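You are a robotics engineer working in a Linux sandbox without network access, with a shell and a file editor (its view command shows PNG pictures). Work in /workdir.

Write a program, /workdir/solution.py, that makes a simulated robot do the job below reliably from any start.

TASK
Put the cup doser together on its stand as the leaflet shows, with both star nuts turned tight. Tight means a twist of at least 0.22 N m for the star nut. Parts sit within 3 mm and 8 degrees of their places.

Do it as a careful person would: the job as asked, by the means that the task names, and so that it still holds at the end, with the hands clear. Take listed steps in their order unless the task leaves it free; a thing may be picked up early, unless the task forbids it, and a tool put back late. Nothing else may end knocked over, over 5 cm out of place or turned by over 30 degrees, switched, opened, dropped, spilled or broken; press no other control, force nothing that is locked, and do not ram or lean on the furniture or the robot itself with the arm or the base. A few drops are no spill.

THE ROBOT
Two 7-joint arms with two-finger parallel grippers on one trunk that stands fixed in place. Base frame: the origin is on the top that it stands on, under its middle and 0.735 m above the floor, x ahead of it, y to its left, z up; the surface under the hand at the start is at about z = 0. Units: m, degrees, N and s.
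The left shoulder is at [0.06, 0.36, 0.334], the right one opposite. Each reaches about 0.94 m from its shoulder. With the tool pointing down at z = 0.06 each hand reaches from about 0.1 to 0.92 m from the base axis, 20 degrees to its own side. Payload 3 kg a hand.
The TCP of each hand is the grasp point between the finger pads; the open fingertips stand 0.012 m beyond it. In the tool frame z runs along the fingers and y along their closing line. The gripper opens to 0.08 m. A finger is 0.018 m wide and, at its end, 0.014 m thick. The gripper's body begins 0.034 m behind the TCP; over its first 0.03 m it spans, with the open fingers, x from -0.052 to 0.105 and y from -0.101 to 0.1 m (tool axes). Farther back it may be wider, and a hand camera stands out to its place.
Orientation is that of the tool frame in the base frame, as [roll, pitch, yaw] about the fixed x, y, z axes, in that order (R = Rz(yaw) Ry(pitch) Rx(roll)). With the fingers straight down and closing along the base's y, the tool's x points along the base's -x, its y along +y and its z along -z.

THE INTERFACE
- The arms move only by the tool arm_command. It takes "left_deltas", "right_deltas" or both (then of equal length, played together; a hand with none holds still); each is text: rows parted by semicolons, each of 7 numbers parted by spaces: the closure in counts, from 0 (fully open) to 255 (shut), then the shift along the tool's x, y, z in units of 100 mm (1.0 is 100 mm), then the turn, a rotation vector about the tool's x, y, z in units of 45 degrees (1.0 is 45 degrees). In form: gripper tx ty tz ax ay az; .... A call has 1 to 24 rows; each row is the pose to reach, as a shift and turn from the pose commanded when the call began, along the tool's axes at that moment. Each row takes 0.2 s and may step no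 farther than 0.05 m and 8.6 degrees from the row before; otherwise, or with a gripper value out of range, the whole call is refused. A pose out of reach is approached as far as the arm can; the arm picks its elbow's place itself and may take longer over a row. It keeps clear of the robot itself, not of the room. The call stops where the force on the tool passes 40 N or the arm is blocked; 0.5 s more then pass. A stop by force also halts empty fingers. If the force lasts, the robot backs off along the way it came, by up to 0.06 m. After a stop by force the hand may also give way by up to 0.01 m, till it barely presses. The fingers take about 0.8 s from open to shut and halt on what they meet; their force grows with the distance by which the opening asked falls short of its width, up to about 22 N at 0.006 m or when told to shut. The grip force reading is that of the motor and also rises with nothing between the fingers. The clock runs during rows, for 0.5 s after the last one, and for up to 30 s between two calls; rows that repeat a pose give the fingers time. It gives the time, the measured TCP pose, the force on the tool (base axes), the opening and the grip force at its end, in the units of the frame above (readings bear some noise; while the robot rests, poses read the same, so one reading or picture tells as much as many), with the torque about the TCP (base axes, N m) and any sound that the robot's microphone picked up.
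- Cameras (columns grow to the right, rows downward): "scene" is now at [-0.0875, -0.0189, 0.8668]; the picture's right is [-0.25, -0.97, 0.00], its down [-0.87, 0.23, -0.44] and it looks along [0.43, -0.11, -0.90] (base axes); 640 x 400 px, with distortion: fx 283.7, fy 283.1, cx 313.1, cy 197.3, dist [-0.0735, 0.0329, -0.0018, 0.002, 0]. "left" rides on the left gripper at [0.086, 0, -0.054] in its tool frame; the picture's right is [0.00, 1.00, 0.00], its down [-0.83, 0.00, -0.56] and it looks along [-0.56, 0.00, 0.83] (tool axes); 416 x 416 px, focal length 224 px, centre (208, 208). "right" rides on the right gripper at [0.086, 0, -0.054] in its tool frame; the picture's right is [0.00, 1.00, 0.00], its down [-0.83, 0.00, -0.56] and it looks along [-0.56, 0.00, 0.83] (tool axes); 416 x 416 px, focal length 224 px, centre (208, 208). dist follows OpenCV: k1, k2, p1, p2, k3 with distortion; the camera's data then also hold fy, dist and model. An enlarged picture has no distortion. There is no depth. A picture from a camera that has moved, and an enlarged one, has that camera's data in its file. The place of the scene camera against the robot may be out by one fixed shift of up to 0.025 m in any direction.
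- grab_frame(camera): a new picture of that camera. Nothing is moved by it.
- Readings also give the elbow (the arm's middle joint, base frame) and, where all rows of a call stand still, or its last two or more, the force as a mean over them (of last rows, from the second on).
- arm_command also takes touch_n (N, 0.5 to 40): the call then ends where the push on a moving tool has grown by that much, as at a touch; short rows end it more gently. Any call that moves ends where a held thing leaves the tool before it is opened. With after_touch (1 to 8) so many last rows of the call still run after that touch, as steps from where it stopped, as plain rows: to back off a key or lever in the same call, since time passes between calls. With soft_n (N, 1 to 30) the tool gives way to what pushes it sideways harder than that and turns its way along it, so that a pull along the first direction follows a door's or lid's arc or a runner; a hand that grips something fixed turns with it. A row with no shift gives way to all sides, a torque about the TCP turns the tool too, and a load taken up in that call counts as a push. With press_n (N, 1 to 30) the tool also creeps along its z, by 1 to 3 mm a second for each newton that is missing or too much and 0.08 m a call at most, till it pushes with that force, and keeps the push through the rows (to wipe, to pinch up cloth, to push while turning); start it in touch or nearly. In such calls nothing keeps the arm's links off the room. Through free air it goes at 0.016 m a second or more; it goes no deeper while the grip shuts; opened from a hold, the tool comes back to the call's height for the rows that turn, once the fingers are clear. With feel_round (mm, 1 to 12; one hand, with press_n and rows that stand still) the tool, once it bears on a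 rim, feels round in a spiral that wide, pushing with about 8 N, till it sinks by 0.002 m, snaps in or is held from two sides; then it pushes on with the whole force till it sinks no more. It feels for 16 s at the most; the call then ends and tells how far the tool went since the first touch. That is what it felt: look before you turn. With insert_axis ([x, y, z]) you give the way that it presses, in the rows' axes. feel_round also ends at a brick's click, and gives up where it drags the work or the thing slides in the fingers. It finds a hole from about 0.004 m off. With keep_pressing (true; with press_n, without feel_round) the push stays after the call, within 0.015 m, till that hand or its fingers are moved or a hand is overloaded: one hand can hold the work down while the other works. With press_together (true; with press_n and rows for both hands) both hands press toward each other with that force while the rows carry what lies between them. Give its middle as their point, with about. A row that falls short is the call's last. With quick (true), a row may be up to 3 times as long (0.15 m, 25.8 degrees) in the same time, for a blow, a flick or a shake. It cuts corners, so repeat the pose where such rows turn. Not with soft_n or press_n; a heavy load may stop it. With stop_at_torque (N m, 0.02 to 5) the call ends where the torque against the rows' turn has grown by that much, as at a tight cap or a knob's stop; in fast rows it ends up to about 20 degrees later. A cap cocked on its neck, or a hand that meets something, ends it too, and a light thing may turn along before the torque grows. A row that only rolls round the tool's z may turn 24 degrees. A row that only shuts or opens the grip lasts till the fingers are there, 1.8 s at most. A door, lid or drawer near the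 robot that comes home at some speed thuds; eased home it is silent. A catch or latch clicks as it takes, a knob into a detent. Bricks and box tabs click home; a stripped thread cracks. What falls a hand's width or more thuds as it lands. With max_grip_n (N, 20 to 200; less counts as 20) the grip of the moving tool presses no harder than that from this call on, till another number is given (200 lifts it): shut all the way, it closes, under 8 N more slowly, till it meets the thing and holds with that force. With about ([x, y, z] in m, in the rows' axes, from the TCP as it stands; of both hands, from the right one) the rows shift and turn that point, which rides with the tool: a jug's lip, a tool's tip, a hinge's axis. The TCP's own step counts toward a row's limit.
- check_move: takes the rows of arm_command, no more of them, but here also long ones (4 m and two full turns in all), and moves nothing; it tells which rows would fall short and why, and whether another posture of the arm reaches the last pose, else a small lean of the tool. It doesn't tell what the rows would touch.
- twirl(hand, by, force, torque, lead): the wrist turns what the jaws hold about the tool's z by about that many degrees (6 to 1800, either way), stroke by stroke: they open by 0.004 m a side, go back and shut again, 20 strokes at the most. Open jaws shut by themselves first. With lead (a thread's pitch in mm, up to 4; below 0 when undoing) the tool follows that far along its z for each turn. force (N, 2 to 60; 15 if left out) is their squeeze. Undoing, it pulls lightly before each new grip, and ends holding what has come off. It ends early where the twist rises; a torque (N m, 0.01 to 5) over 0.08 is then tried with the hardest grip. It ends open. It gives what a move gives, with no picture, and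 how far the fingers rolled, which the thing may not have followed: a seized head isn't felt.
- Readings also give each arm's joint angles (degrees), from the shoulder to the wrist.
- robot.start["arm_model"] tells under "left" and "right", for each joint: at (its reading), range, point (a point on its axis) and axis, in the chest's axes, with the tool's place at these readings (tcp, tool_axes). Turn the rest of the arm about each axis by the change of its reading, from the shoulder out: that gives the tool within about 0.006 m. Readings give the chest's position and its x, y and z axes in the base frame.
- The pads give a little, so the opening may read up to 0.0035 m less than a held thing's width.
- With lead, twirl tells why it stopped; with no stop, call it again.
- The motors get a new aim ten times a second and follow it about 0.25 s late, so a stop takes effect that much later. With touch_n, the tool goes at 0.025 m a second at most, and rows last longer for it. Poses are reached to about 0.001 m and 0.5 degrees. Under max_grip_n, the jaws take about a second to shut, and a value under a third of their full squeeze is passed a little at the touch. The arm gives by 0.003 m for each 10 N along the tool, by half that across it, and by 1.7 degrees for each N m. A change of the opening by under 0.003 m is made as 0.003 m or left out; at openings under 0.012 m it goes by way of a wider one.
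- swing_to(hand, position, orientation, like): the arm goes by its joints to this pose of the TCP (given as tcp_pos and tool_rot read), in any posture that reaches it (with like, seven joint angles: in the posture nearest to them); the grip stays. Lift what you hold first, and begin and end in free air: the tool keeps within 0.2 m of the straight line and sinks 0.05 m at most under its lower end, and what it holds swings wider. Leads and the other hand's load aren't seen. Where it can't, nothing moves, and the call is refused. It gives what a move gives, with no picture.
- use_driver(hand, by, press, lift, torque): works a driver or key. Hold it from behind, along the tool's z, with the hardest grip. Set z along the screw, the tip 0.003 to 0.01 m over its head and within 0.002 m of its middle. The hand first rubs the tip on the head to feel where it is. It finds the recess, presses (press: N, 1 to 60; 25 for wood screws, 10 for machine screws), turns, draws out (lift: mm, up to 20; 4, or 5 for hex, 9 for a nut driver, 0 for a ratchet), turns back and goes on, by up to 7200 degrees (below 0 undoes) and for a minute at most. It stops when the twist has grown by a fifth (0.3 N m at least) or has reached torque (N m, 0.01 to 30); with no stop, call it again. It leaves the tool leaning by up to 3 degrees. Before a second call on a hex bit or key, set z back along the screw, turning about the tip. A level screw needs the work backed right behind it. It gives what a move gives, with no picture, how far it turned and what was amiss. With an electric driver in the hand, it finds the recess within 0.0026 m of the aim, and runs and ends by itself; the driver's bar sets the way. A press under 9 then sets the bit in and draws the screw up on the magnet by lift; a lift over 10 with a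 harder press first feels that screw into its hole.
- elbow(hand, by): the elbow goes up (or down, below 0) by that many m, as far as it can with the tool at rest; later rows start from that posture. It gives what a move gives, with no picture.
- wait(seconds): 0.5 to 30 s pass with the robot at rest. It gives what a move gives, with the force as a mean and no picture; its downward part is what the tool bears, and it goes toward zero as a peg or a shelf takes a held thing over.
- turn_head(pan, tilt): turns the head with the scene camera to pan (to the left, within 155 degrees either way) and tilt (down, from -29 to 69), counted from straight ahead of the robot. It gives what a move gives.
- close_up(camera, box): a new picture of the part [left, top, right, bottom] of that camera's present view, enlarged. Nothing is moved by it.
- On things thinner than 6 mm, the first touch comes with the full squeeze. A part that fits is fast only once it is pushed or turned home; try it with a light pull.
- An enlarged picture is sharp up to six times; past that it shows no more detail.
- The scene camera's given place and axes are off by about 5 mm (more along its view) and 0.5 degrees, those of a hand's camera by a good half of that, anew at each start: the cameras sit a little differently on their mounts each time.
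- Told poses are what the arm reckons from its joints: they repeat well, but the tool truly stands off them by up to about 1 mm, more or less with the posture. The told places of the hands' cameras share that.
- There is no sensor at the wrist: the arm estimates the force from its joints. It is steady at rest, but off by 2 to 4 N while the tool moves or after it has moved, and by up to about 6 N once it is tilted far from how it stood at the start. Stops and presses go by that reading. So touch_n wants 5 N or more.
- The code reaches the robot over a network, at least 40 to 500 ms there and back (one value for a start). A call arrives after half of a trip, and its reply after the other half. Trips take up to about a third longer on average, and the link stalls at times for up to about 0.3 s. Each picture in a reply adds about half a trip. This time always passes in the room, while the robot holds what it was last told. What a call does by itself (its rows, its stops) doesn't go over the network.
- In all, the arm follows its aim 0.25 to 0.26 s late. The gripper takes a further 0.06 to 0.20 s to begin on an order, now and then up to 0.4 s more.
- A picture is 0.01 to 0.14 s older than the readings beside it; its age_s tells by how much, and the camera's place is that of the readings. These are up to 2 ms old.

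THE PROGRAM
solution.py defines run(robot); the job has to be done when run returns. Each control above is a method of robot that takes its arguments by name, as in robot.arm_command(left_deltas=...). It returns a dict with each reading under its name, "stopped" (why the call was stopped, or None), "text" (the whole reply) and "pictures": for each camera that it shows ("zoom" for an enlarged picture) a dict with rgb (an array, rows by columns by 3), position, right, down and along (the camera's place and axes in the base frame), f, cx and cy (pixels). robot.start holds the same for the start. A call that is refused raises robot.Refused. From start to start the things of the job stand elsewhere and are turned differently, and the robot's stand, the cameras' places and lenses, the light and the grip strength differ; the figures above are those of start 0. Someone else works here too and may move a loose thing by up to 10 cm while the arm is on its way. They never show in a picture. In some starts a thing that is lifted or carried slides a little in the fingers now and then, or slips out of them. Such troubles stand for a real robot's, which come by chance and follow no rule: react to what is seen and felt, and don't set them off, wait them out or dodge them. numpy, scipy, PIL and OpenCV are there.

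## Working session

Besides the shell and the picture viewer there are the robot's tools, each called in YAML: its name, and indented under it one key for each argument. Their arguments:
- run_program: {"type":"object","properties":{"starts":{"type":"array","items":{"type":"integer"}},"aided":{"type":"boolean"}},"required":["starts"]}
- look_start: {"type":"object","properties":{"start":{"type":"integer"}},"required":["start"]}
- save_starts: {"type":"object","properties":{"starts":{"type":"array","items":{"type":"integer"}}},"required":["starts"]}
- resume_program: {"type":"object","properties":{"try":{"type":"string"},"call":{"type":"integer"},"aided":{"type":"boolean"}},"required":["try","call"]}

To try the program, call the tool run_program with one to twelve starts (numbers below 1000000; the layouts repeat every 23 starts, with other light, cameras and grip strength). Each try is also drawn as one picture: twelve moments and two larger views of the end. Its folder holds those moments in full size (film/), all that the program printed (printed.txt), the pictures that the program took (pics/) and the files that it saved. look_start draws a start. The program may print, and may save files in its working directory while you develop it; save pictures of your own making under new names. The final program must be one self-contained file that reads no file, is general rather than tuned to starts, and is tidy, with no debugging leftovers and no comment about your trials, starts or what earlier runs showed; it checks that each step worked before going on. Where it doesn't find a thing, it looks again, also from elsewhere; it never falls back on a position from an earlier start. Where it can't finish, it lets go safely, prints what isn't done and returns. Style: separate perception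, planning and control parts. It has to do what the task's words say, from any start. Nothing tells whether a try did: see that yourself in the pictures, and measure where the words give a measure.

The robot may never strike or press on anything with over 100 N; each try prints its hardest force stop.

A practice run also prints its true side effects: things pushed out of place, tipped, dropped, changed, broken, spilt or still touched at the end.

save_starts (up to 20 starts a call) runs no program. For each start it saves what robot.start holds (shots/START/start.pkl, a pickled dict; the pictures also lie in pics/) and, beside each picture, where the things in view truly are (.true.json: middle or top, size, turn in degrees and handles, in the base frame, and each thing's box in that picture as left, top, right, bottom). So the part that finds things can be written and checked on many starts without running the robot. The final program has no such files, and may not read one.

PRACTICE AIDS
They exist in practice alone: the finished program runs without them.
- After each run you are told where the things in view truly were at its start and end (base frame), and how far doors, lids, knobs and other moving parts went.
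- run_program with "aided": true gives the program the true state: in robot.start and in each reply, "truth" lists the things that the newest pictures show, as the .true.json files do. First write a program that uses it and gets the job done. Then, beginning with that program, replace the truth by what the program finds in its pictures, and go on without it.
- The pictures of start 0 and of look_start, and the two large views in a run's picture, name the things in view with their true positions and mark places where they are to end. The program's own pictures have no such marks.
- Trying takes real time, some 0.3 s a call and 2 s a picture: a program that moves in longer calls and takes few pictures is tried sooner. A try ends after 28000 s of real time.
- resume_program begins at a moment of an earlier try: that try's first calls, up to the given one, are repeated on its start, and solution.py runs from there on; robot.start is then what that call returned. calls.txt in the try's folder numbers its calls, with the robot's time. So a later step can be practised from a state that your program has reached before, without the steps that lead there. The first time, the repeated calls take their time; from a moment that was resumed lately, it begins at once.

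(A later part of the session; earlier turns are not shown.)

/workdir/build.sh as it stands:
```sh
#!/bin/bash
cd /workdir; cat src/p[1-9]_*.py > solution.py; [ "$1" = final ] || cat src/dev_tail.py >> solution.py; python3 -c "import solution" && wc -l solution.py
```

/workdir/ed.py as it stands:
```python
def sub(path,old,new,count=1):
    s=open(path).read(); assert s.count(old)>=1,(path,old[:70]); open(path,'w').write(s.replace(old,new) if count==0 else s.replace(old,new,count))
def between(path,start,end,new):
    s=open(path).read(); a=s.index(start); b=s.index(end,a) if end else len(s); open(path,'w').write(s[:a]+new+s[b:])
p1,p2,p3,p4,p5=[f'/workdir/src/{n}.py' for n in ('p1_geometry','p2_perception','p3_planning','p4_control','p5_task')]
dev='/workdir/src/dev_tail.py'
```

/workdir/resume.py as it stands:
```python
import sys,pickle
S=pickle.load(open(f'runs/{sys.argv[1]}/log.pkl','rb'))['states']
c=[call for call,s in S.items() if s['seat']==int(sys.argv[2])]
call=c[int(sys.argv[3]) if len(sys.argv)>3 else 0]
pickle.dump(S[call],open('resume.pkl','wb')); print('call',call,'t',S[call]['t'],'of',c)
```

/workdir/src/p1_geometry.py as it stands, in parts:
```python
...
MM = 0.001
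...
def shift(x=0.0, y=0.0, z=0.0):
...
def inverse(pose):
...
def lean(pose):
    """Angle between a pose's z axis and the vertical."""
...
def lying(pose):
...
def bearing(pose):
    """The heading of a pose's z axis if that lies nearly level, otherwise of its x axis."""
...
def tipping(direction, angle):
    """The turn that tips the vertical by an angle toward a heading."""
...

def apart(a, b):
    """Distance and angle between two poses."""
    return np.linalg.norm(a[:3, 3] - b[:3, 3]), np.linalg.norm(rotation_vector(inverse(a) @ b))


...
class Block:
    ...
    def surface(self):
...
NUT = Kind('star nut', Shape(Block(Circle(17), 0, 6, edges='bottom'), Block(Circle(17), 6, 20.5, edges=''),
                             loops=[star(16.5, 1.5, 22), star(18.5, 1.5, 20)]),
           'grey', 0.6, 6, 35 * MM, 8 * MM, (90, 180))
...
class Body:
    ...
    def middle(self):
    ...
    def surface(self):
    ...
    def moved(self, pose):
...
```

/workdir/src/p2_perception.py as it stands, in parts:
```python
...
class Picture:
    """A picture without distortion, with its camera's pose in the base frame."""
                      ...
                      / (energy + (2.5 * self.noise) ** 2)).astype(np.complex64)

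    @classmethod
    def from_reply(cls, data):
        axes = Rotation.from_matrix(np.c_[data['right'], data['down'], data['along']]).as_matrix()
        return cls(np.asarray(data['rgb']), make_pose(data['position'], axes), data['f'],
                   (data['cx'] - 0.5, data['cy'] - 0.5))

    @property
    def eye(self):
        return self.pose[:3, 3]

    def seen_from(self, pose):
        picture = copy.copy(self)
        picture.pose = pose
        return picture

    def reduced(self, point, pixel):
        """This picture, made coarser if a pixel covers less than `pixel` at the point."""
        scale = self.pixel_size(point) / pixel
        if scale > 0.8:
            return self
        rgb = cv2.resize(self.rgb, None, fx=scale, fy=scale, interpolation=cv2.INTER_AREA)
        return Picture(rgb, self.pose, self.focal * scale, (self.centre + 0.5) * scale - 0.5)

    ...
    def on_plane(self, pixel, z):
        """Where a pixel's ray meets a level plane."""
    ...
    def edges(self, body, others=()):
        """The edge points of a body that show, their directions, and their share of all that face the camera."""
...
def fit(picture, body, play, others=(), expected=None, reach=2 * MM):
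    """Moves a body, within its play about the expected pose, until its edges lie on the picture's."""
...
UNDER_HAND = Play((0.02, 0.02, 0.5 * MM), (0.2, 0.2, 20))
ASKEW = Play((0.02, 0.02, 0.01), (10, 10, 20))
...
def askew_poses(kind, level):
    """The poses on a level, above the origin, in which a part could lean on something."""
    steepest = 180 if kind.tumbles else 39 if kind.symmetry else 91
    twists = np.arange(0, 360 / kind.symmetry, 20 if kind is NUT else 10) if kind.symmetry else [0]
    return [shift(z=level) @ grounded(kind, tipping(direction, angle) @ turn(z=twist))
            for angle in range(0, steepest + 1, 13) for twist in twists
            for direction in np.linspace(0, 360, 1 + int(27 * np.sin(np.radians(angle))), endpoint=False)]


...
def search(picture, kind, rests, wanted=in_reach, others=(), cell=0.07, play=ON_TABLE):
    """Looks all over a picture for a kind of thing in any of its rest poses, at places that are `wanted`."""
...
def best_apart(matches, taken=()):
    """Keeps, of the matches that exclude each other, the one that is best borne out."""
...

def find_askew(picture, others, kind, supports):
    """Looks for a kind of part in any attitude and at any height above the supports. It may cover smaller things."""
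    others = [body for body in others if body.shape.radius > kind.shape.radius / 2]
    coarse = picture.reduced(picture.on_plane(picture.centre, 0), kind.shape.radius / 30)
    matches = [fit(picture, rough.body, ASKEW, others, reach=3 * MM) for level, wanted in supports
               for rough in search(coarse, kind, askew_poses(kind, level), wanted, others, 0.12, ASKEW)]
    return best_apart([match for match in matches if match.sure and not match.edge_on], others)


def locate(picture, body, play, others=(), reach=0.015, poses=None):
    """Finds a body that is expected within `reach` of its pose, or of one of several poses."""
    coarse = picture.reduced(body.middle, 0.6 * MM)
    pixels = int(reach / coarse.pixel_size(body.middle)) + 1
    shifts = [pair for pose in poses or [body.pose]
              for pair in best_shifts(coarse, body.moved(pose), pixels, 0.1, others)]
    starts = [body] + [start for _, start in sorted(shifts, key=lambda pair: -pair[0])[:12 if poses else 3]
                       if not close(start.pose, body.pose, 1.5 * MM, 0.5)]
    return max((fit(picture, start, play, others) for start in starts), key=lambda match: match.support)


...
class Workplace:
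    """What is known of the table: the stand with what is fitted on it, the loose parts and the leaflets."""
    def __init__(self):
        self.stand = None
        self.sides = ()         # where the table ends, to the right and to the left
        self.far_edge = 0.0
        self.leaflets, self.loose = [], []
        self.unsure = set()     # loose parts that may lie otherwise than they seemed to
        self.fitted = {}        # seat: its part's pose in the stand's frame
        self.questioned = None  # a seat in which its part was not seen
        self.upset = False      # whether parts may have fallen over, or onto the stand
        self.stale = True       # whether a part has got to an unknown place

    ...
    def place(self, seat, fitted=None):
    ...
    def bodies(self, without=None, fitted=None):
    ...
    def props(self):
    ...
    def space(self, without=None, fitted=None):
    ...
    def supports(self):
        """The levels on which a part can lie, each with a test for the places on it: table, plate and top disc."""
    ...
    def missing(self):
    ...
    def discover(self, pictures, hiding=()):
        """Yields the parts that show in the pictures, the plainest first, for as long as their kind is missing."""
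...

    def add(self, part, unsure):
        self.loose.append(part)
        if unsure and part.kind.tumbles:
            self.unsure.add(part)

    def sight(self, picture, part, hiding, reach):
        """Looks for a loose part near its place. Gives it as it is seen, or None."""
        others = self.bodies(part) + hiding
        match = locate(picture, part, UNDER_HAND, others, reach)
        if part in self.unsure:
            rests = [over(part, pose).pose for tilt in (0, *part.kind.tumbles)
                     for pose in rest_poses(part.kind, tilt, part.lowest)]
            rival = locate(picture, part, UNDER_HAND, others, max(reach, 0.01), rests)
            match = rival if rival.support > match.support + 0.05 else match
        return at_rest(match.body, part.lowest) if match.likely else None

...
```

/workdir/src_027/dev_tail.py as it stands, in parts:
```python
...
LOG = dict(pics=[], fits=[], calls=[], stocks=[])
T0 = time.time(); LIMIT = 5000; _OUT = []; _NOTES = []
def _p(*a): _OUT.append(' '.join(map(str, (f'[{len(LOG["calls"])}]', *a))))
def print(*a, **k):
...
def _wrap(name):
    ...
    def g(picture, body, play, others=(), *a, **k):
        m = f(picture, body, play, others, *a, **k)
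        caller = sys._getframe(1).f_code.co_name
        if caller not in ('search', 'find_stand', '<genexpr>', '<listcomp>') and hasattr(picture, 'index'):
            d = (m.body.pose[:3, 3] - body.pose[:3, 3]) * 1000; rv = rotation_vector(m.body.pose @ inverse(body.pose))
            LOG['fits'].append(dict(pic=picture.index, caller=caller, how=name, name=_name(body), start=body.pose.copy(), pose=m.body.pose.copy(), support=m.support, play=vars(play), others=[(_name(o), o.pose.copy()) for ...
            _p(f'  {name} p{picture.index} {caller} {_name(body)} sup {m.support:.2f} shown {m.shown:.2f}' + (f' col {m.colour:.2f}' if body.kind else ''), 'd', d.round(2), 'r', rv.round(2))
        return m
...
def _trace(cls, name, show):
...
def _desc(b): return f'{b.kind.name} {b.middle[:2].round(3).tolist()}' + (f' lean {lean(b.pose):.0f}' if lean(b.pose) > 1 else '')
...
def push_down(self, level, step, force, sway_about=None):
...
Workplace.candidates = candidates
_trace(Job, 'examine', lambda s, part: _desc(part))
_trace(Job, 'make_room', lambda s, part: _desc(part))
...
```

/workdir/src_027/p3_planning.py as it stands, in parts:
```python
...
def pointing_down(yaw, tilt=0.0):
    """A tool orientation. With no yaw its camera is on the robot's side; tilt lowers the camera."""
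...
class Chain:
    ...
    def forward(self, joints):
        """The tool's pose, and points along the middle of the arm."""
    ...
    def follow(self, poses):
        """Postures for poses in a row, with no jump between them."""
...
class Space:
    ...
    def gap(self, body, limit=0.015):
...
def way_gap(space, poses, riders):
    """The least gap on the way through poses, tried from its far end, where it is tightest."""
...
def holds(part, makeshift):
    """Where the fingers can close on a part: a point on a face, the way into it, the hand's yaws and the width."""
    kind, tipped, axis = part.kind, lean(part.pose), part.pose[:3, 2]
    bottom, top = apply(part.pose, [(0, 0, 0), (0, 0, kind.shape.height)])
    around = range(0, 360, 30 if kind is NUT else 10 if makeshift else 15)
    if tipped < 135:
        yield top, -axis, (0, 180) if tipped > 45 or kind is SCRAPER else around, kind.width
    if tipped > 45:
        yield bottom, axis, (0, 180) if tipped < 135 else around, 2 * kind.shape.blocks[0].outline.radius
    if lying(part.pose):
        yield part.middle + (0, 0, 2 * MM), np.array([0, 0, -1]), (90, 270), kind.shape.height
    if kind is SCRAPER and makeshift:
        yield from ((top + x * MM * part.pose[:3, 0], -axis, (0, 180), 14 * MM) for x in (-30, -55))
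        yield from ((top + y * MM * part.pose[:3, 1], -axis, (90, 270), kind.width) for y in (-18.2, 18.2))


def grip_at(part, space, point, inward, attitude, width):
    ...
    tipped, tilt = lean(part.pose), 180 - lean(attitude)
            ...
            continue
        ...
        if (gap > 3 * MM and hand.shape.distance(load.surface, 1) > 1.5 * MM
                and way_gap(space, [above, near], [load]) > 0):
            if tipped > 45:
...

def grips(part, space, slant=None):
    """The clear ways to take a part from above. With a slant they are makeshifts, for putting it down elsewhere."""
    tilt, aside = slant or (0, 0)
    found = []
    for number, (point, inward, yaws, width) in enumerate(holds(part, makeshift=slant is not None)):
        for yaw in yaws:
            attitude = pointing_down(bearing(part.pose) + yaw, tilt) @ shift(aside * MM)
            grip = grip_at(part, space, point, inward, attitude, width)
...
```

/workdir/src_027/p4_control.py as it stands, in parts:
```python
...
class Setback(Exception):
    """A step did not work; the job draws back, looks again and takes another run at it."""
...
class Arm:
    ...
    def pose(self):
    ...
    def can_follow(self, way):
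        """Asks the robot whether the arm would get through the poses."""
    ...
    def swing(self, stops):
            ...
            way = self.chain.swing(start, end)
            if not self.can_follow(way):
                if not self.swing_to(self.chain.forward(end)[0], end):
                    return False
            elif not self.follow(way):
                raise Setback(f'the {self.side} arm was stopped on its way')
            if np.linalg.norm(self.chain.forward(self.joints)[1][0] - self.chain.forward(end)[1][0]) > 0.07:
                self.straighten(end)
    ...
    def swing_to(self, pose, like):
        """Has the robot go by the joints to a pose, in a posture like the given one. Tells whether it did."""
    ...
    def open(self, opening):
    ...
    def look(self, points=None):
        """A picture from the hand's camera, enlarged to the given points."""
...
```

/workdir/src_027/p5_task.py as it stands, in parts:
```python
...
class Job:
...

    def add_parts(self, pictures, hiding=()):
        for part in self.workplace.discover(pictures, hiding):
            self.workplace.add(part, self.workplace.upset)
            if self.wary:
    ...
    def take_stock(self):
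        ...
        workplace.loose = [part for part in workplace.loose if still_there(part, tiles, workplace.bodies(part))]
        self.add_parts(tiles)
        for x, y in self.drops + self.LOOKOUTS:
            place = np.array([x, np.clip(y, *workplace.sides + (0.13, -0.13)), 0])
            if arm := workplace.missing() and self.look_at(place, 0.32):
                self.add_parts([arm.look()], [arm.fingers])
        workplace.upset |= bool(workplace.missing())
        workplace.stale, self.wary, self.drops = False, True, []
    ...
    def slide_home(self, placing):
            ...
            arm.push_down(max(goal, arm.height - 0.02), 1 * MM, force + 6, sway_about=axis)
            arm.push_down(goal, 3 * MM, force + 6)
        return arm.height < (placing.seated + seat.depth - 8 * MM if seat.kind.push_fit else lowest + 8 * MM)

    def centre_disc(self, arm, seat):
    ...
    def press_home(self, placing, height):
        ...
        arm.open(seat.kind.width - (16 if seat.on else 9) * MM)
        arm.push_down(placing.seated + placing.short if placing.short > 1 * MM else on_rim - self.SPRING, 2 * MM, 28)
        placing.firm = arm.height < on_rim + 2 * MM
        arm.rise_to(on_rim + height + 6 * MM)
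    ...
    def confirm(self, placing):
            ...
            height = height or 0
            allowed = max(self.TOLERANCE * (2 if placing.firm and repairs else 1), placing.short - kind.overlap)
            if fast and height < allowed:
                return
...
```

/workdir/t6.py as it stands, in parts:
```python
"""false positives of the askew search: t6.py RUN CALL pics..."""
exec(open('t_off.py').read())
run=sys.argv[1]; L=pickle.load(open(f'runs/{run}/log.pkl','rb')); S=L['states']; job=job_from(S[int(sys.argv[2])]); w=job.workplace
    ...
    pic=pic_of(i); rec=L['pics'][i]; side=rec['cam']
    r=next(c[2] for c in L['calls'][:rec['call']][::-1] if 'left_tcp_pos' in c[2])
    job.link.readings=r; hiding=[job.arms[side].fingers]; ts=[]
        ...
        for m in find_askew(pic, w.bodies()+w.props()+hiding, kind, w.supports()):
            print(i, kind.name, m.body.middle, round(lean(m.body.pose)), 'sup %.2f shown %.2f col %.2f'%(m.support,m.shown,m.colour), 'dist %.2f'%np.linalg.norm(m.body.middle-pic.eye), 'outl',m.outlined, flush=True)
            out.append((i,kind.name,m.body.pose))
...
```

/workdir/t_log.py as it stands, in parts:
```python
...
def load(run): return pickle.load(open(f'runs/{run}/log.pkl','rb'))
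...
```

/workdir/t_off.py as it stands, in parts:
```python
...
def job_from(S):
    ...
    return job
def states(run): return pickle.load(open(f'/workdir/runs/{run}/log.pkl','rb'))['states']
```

```bash
cd /workdir && cat > e3.py <<'EOF'
from ed import *
sub(p1, '''def apart(a, b):
    """Distance and angle between two poses."""''', '''def leaning(pose):
    """The turn by which a part that stands on either end is tipped; none for one that lies."""
    direction = np.degrees(np.arctan2(*pose[1::-1, 2]))
    return np.eye(4) if lying(pose) else tipping(direction, (lean(pose) + 90) % 180 - 90)


def apart(a, b):
    """Distance and angle between two poses."""''')
between(p2, '''    @property
    def edge_on(self):''', '''    @property
    def merit(self):''', '''    @property
    def striking(self):
        """Good enough for a part in any attitude. That rules out one seen so flat that a straight edge would do."""
        if not (self.outlined and self.support > 0.6 and self.colour > self.body.kind.share):
            return False
        normals = self.picture.normals(*self.picture.edges(self.body)[:2])
        return abs(np.mean((normals @ [1, 1j]) ** 2)) < 0.7 and self.body.lowest > -8 * MM

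''')
between(p2, 'def find_askew(', 'def locate(', '''def find_askew(picture, others, kind, supports):
    """Looks near the camera for a kind of part in any attitude. It may lie on top of smaller things."""
    def nearby(wanted):
        return lambda place, slack: wanted(place, slack) and np.linalg.norm(place - picture.eye) < 0.42 + slack

    others = [body for body in others if body.shape.radius > kind.shape.radius / 2]
    coarse = picture.reduced(picture.on_plane(picture.centre, 0), kind.shape.radius / 30)
    matches = [fit(picture, rough.body, ASKEW, others, reach=3 * MM) for level, wanted in supports
               for rough in search(coarse, kind, askew_poses(kind, level), nearby(wanted), others, 0.12, ASKEW)]
    return best_apart([match for match in matches if match.striking], others)


''')
sub(p2, "20 if kind is NUT else 10) if", "30 if kind is NUT else 10) if")
sub(p2, '''        self.fitted = {}        # seat: its''', '''        self.askew = set()      # loose parts that lean on something or lie on top of it
        self.fitted = {}        # seat: its''')
sub(p2, '''    def add(self, part, unsure):''', '''    def discover_askew(self, picture, hiding):
        """Yields the missing parts that show in a picture, in whatever way they have come to rest."""
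        others = [*self.bodies(), *self.props(), *hiding]
        for match in best_apart([match for kind in self.missing()
                                 for match in find_askew(picture, others, kind, self.supports())]):
            if match.body.kind in self.missing():
                self.askew.add(match.body)
                yield match.body

    def add(self, part, unsure):''')
sub(p2, '''        others = self.bodies(part) + hiding
        match = locate(picture, part, UNDER_HAND, others, reach)
''', '''        others = self.bodies(part) + hiding
        if part in self.askew:
            match = locate(picture, part, ASKEW, others, reach)
            return match.body if match.likely and match.support > 0.5 else None
        match = locate(picture, part, UNDER_HAND, others, reach)
''')
sub(p3, "2 * kind.shape.blocks[0].outline.radius", "2 * kind.shape.blocks[0].surface[:, 0].max()")
sub(p3, "                and way_gap(space, [above, near], [load]) > 0):", "                and (way_gap(space, [above, near], [load]) > 0 or space.gap(part) < 0)):")
sub(p3, '''    tilt, aside = slant or (0, 0)
    found = []''', '''    tilt, aside = slant or (0, 0)
    tipped = leaning(part.pose)
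    found = []''')
sub(p3, "attitude = pointing_down(bearing(part.pose) + yaw, tilt) @ shift(aside * MM)",
        "attitude = tipped @ pointing_down(bearing(inverse(tipped) @ part.pose) + yaw, tilt) @ shift(aside * MM)")
sub(p4, '''            if not self.can_follow(way):
                if not self.swing_to(self.chain.forward(end)[0], end):
                    return False
            elif not self.follow(way):
                raise Setback(f'the {self.side} arm was stopped on its way')
''', '''            free = self.can_follow(way)
            if not (free and self.follow(way)):
                if free and 'other arm' not in str(self.link.readings.get('stopped')):
                    raise Setback(f'the {self.side} arm was stopped on its way')
                if not self.swing_to(self.chain.forward(end)[0], end):
                    return False
''')
sub(p5, '''    def add_parts(self, pictures, hiding=()):
        for part in self.workplace.discover(pictures, hiding):
''', '''    def add_parts(self, parts):
        for part in parts:
''')
sub(p5, '''        self.add_parts(tiles)
''', '''        self.add_parts(workplace.discover(tiles))
        views = []
''')
sub(p5, '''                self.add_parts([arm.look()], [arm.fingers])
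''', '''                picture, hiding = arm.look(), [arm.fingers]
                views.append((picture, hiding))
                self.add_parts(workplace.discover([picture], hiding))
        for view in views if workplace.upset else ():
            self.add_parts(workplace.discover_askew(*view))
''')
sub(dev, "_trace(Job, 'examine',", '''_da = Workplace.discover_askew
def discover_askew(self, picture, hiding):
    t = time.process_time(); missing = [k.name for k in self.missing()]
    for b in _da(self, picture, hiding): _p('>> ASKEW', picture.index, _desc(b), 'z %.3f' % b.middle[2]); yield b
    if missing: _p('  askew search', picture.index, missing, 'cpu', round(time.process_time() - t))
Workplace.discover_askew = discover_askew
_trace(Job, 'examine',''')
sub(dev, "('search', 'find_stand',", "('search', 'find_askew', 'find_stand',")
EOF
python3 e3.py && ./build.sh && python3 chk.py; awk 'length>120' src/p*.py; grep -h "other arm" runs/02*/dev.txt | cut -c1-260 | head -5; grep -h -B3 -A6 "press_home" runs/027_start20/dev.txt | grep -A12 -B4 "sleeve" | cut -c1-200 | head -30
```

```text
2538 solution.py
[482]   extra {'right hand would fall short': 'row 19 (row 19: the arm would meet the other arm; short by 0.059 m and 272.0 degrees; another posture of the arm reaches the last pose)'}
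[693]   call arm_command left {} stopped: stopped in row 3 (left hand): the arm was blocked (arm near the other arm) [0.2768, -0.3723, 0.1149] F [1.6, 4.7, -1.2] T [-0.71, 0.43, -0.1] w 0.0329 {'t': 1156.7}
[695]   call arm_command left {} stopped: stopped in row 2 (left hand): the arm was blocked (arm near the other arm) [0.2769, -0.3723, 0.1149] F [1.3, 3.1, -1.9] T [-0.47, 0.34, -0.16] w 0.0329 {'t': 1158.5}
[115]   pushed 14  to 87.7 at 87.9 F [-0.2, -0.5, 0.3]
[118]   fit p27 sight_seat stand sup 0.61 shown 0.86 d [ 0.13 -0.05  0.39] r [ 0.   -0.    0.04]
[118] HEIGHT post sleeve 3.1 tcp 0.2152
[118] press_home 3.1 t=223.6 real=306 cpu=75
[122]   call arm_command right {'touch_n': 28} stopped: stopped in row 10 (right hand): the force on the tool passed its limit at 40 N (the readings are from after the stop) [0.3904, -0.2523, 0.0958] 
[122]   pushed 28  to 87.7 at 95.8 F [-1.1, 1.3, 0.1]
[126]   fit p28 sight_seat stand sup 0.63 shown 0.84 d [0.23 0.26 0.49] r [0.01 0.01 0.02]
[126] HEIGHT post sleeve 3.1 tcp 0.2151
[126] fit_part ==== 1 thrust ring t=235.3 real=314 cpu=76
[129]   swung True right 1 [ 59.6   7.9   3.8 147.3  -1.5  24.9 -40.2] dq [-2.  0.  2. -0. -1.  0.  1.] elbow off 0.002 err 0.0009 0.22
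--
[441] enter seated 86.1 short 2.0 t=746.9 real=783 cpu=122
[442]   pushed 6  to 108.1 at 111.3 F [0.8, -0.5, -0.3]
[444]   pushed 22  to 66.1 at 84.7 F [0.8, 1.5, 3.9]
[445] press_home 4.6 t=755.7 real=801 cpu=122
[450]   pushed 28  to 88.1 at 94.0 F [1.3, 0.5, 3.2]
[454]   fit p87 sight_seat liner disc sup 0.73 shown 0.92 col 0.87 d [-0.12  0.32  0.86] r [ 0.02  0.01 -0.56]
[454] HEIGHT cup liner 1.6 tcp 0.1886
[454] fit_part ==== 12 cup liner t=766.5 real=817 cpu=123
[463]   swung True right 4 [ 15.1  29.9 -24.5 114.7  19.4  39.  -66.6] dq [ 23.   2. -23.  -0.  18.   2. -12.] elbow off 0.056 err 0.0006 0.30
```

```bash
cd /workdir && cat > t_h.py <<'EOF'
import glob,re,collections,numpy as np
H=collections.defaultdict(list)
for d in sorted(glob.glob('runs/02[3-7]_start*/dev.txt')):
    for l in open(d):
        m=re.search(r'HEIGHT (.*?) (-?[\d.]+|None) tcp',l)
        if m: H[m.group(1)].append(np.nan if m.group(2)=='None' else float(m.group(2)))
for k,v in H.items():
    v=np.array(v); print(k,len(v),'none',np.isnan(v).sum(),'pct',np.nanpercentile(v,[0,10,50,90,100]).round(1),'over2.8',np.sort(v[v>2.8]))
EOF
python3 t_h.py
```

```text
post sleeve 26 none 0 pct [-0.8 -0.6  1.4  3.4  3.7] over2.8 [3.  3.1 3.1 3.1 3.6 3.6 3.7]
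thrust ring 22 none 0 pct [-1.3 -0.9  0.   2.2  2.3] over2.8 []
cup disc 21 none 0 pct [-0.4 -0.3 -0.2  0.   0.3] over2.8 []
dosing cup 122 none 0 pct [-2.9 -2.4 -1.5 -0.5  0.8] over2.8 []
dose spacer 18 none 0 pct [-1.2 -1.  -0.5  0.5  0.9] over2.8 []
liner disc 18 none 0 pct [0.3 0.4 0.6 0.8 0.9] over2.8 []
cup liner 108 none 0 pct [-2.3 -1.2 -0.2  0.9  2.8] over2.8 []
scraper 18 none 0 pct [0.3 0.8 1.2 1.6 1.7] over2.8 []
star nut 36 none 0 pct [-0.4 -0.2  0.6  1.7  1.9] over2.8 []
```

```bash
cd /workdir && cat > e4.py <<'EOF'
from ed import *
sub(p5, '''            arm.push_down(goal, 3 * MM, force + 6)
        return arm.height < (''', '''            arm.push_down(goal, 3 * MM, force + 6)
        placing.firm = arm.height < placing.seated + 1 * MM
        return arm.height < (''')
sub(p5, '''        arm.push_down(placing.seated + placing.short if placing.short > 1 * MM else on_rim - self.SPRING, 2 * MM, 28)
''', '''        goal = placing.seated + placing.short if placing.short > 1 * MM else on_rim - self.SPRING
        arm.push_down(goal, 2 * MM, 28 if seat.kind.push_fit else 18)
''')
sub(p5, '''            allowed = max(self.TOLERANCE * (2 if placing.firm and repairs else 1), placing.short - kind.overlap)
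''', '''            trusted = placing.firm and (repairs or not (kind.push_fit or kind is NUT))
            allowed = max(self.TOLERANCE * (2 if trusted else 1), placing.short - kind.overlap)
''')
EOF
python3 e4.py && ./build.sh && python3 chk.py; awk 'length>120' src/p*.py; python3 resume.py 027_start22 2 2; head -c 600 runs/027_start22/calls.txt; grep -n "REFUSED" runs/027_start22/dev.txt | head -3 | cut -c1-150
cat > t7.py <<'EOF'
"""true positives of the askew search: each visible loose part is forgotten and the camera is tipped about it"""
exec(open('t_off.py').read())
run=sys.argv[1]; L=pickle.load(open(f'runs/{run}/log.pkl','rb')); S=L['states']; job=job_from(S[int(sys.argv[2])]); w=job.workplace
def pic_of(i):
    p=L['pics'][i]; return Picture(cv2.imdecode(p['jpg'],1),p['pose'],p['focal'],p['centre'])
rng=np.random.default_rng(0); done=set()
for i in map(int,sys.argv[3:]):
    pic=pic_of(i); rec=L['pics'][i]
    job.link.readings=next(c[2] for c in L['calls'][:rec['call']][::-1] if 'left_tcp_pos' in c[2]); f=job.arms[rec['cam']].fingers
    for part in w.loose:
        if (i,part.kind) in done or np.linalg.norm(part.middle-pic.eye)>0.4 or pic.edges(part,w.bodies(part)+[f])[2]<0.9: continue
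        done.add((i,part.kind))
        T=shift(*part.middle)@tipping(rng.uniform(0,360),rng.uniform(8,25))@shift(*-part.middle); T=shift(z=-part.moved(T@part.pose).lowest)@T
        true=part.moved(T@part.pose); t=time.time()
        near=lambda place,slack: np.linalg.norm(place[:2]-true.middle[:2])<0.03+slack
        ms=find_askew(pic.seen_from(T@pic.pose),[b.moved(T@b.pose) for b in w.bodies(part)+[f]],part.kind,[(0,near)])
        print(i,part.kind.name,'lean %.0f'%lean(true.pose),[('err',((m.body.middle-true.middle)*1000).round(1).tolist(),round(np.degrees(np.arccos(m.body.pose[:3,2]@true.pose[:3,2]))),'sup %.2f'%m.support) for m in ms],round(time.time()-t),flush=True)
EOF
OMP_NUM_THREADS=1 timeout 500 python3 t7.py 027_start22 166 51 52 53 58 59 61 62 63 64 2>&1 | cut -c1-170
```

```text
2541 solution.py
call 155 t 332.0 of [113, 124, 155, 166, 316]
1 0.3 s check_move
2 5.9 s arm_command
3 8.0 s arm_command
4 10.3 s swing_to
5 10.8 s check_move
6 16.4 s arm_command
7 19.3 s arm_command
8 21.2 s swing_to
9 23.0 s swing_to
10 24.5 s turn_head
11 24.9 s close_up
12 27.7 s close_up
13 33.7 s check_move
14 35.6 s arm_command
15 36.0 s check_move
16 41.6 s arm_command
17 46.9 s arm_command
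18 48.6 s swing_to
19 50.3 s swing_to
20 52.1 s swing_to
21 52.5 s check_move
22 54.4 s arm_command
23 54.8 s check_move
24 56.1 s arm_command
25 56.4 s close_up
26 61.2 s arm_command
27 61.6 s close_up
28 66.3 s arm_command
29 66.7 s close_up
30 68.1 s check51 dosing cup lean 13 [] 3
52 cup liner lean 8 [('err', [0.4, 2.3, -2.4], 0, 'sup 0.79')] 2
52 dose spacer lean 24 [('err', [2.2, 2.6, -1.9], 1, 'sup 0.91')] 2
53 dosing cup lean 20 [] 3
58 scraper lean 24 [('err', [-30.5, 22.0, 15.5], 69, 'sup 0.69')] 10
58 dosing cup lean 8 [] 3
59 dosing cup lean 9 [] 2
61 liner disc lean 11 [('err', [1.5, 0.7, 0.7], 0, 'sup 0.83')] 2
61 cup liner lean 17 [] 1
62 scraper lean 15 [('err', [-0.4, 1.5, -0.8], 1, 'sup 0.73')] 6
62 dosing cup lean 10 [('err', [-0.4, 0.3, -2.0], 177, 'sup 0.62')] 2
64 cup liner lean 19 [('err', [-1.0, 1.5, 2.3], 1, 'sup 0.71')] 2
```

```bash
cd /workdir && python3 resume.py 027_start22 2 3; sed -n '160,168p' runs/027_start22/calls.txt; sed -i 's/LIMIT = 5000/LIMIT = 520/' src/dev_tail.py && ./build.sh
```

```text
call 166 t 359.0 of [113, 124, 155, 166, 316]
160 348.5 s arm_command
161 348.9 s close_up
162 351.5 s arm_command
163 353.3 s arm_command
164 355.8 s arm_command
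165 356.4 s check_move
166 359.0 s arm_command
167 359.6 s check_move
168 364.1 s arm_command
2541 solution.py
```

resume_program:
  try: "027_start22"
  call: 166

```text
start 22: the program ran to its end; ended at 881 s after 216 calls; force stops 0; side effects: doser cup is still touched; picture: runs/028_start22/film.png
truly, at the start (base frame, m): thrust ring middle [0.243, 0.135, 0.005], turned 50.0 degrees; cup disc middle [0.442, 0.157, 0.013], turned -76.0 degrees; dose spacer middle [0.361, -0.523, 0.007], turned -63.0 degrees; liner disc middle [0.395, -0.378, 0.013], turned 0.0 degrees; dosing cup middle [0.134, 0.09, 0.019], turned 128.0 degrees; cup liner middle [0.21, -0.238, 0.02], turned 102.0 degrees; dosing cup middle [0.284, 0.207, 0.019], turned 120.0 degrees; cup liner middle [0.212, -0.36, 0.02], turned -91.0 degrees; dosing cup middle [0.289, 0.371, 0.019], turned -117.0 degrees; cup liner middle [0.66, -0.389, 0.02], turned -90.0 degrees; dosing cup middle [0.247, -0.051, 0.019], turned -78.0 degrees; cup liner middle [0.3, -0.613, 0.02], turned 73.0 degrees; dosing cup middle [0.512, 0.298, 0.019], turned -89.0 degrees; cup liner middle [0.491, -0.587, 0.02], turned -56.0 degrees; dosing cup middle [0.366, 0.437, 0.019], turned -11.0 degrees; post sleeve middle [0.493, -0.512, 0.036], turned -47.0 degrees
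truly, at the end (base frame, m): cup disc middle [0.39, -0.09, 0.039], turned -89.0 degrees; dose spacer middle [0.361, -0.523, 0.007], turned -63.0 degrees; liner disc middle [0.395, -0.378, 0.013], turned 0.0 degrees; dosing cup middle [0.437, -0.116, 0.054], turned 39.0 degrees; cup liner middle [0.21, -0.238, 0.02], turned 102.0 degrees; dosing cup middle [0.39, -0.145, 0.037], turned 120.0 degrees; cup liner middle [0.212, -0.36, 0.02], turned -91.0 degrees; dosing cup middle [0.289, 0.371, 0.019], turned -117.0 degrees; dosing cup middle [0.247, -0.051, 0.019], turned -78.0 degrees; dosing cup middle [0.512, 0.298, 0.019], turned -89.0 degrees; dosing cup middle [0.366, 0.437, 0.019], turned -11.0 degrees; post sleeve middle [0.39, -0.203, 0.048], turned -2.0 degrees; leaf scraper middle [0.66, 0.255, 0.01], turned -65.0 degrees; star nut middle [0.189, 0.001, 0.011], turned 96.0 degrees; star nut middle [0.126, -0.176, 0.011], turned -149.0 degrees; leaflet middle [0.665, -0.036, 0.133], turned -93.0 degrees
[216] >> TIME UP 1 [216] END real 745 cpu 168
```

```bash
cd /workdir; sed -i 's/LIMIT = 520/LIMIT = 5000/' src/dev_tail.py && ./build.sh && grep -n "LIMIT =" src/dev_tail.py | cut -c1-80; grep -A22 ">> ASKEW" runs/028_start22/dev.txt | cut -c1-190
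```

```text
2541 solution.py
7:T0 = time.time(); LIMIT = 5000; _OUT = []; _NOTES = []
[145] >> ASKEW 8 cup disc [0.467, 0.054] lean 6 z 0.020
[145] examine cup disc [0.467, 0.054] lean 6 t=724.1 real=612 cpu=158
[149]   swung True right 2 [ 61.2  17.7 -18.2 126.2   8.7  37.4 -52.9] dq [ 19.   1. -19.  -0.   9.   1.  -6.] elbow off 0.031 err 0.0006 0.36
[151]   locate p22 sight cup disc sup 0.87 shown 1.00 col 0.80 d [-0.13  0.73  0.47] r [1.1  0.03 0.37]
[151]   askew search 8 ['cup disc'] cpu 24
[154]   swung True right 1 [ 63.5  27.7 -17.3 115.5   7.5  42.4 -55. ] dq [ 17.   1. -17.  -0.  12.   0.  -8.] elbow off 0.039 err 0.0003 0.15
[156]   locate p23 sight cup disc sup 0.87 shown 1.00 col 0.80 d [ 0.31 -0.46  0.12] r [-0.   -0.02 -0.02]
[156] grip right cup disc [0.467, 0.054] lean 5 cost 41.3 tilt 5 q [ 63.5  27.7 -17.3 115.5   7.5  42.4 -55. ] t=767.4 real=638 cpu=160
[158]   locate p24 sight cup disc sup 0.82 shown 0.91 col 0.80 d [-0.4  -0.07  0.18] r [-0.1  -0.03  0.01]
[161] line_up right nudge -0.3 w 0.0418 held [ 0.2764 -0.0018 27.551 ] t=781.0 real=648 cpu=160
[165]   swung True right 2 [ 59.   -4.5 -20.2 151.   -2.4  33.1 -49.1] dq [ 25.  -0. -26.  -0.  -3.   0.   2.] elbow off 0.012 err 0.0002 0.10
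[167]   fit p25 measure_load cup disc sup 0.71 shown 0.85 col 0.86 d [0.03 0.03 1.38] r [ 0.38 -0.01 -0.05]
[167]   locate p25 measure_load cup disc sup 0.72 shown 0.85 col 0.86 d [ 0.02 -0.23  1.6 ] r [ 0.41 -0.05 -0.07]
[167]   fit p25 sight_seat stand sup 0.66 shown 0.33 d [-0.11  0.18  0.52] r [-0.01 -0.01  0.  ]
[169]   fit p26 measure_load cup disc sup 0.72 shown 0.85 col 0.89 d [ 0.    0.06 -0.01] r [0.05 0.02 0.02]
[169]   locate p26 measure_load cup disc sup 0.72 shown 0.85 col 0.89 d [ 0.01  0.07 -0.01] r [0.06 0.02 0.02]
[169]   fit p26 sight_seat stand sup 0.78 shown 0.17 d [ 0.08 -0.03  0.71] r [-0.   -0.01 -0.01]
[172] enter seated 52.9 short 24.0 t=795.3 real=662 cpu=161
[173]   pushed 6  to 109.9 at 110.4 F [-1.6, -1.0, -1.7]
[174]   pushed 14  to 76.9 at 76.5 F [0.1, 0.4, -1.5]
[177]   fit p27 sight_seat stand sup 0.79 shown 0.48 d [-0.04  0.15  0.66] r [-0.03 -0.01  0.01]
[177] HEIGHT cup disc -0.3 tcp 0.1726
[177] fit_part ==== 3 dosing cup t=805.5 real=674 cpu=161
```

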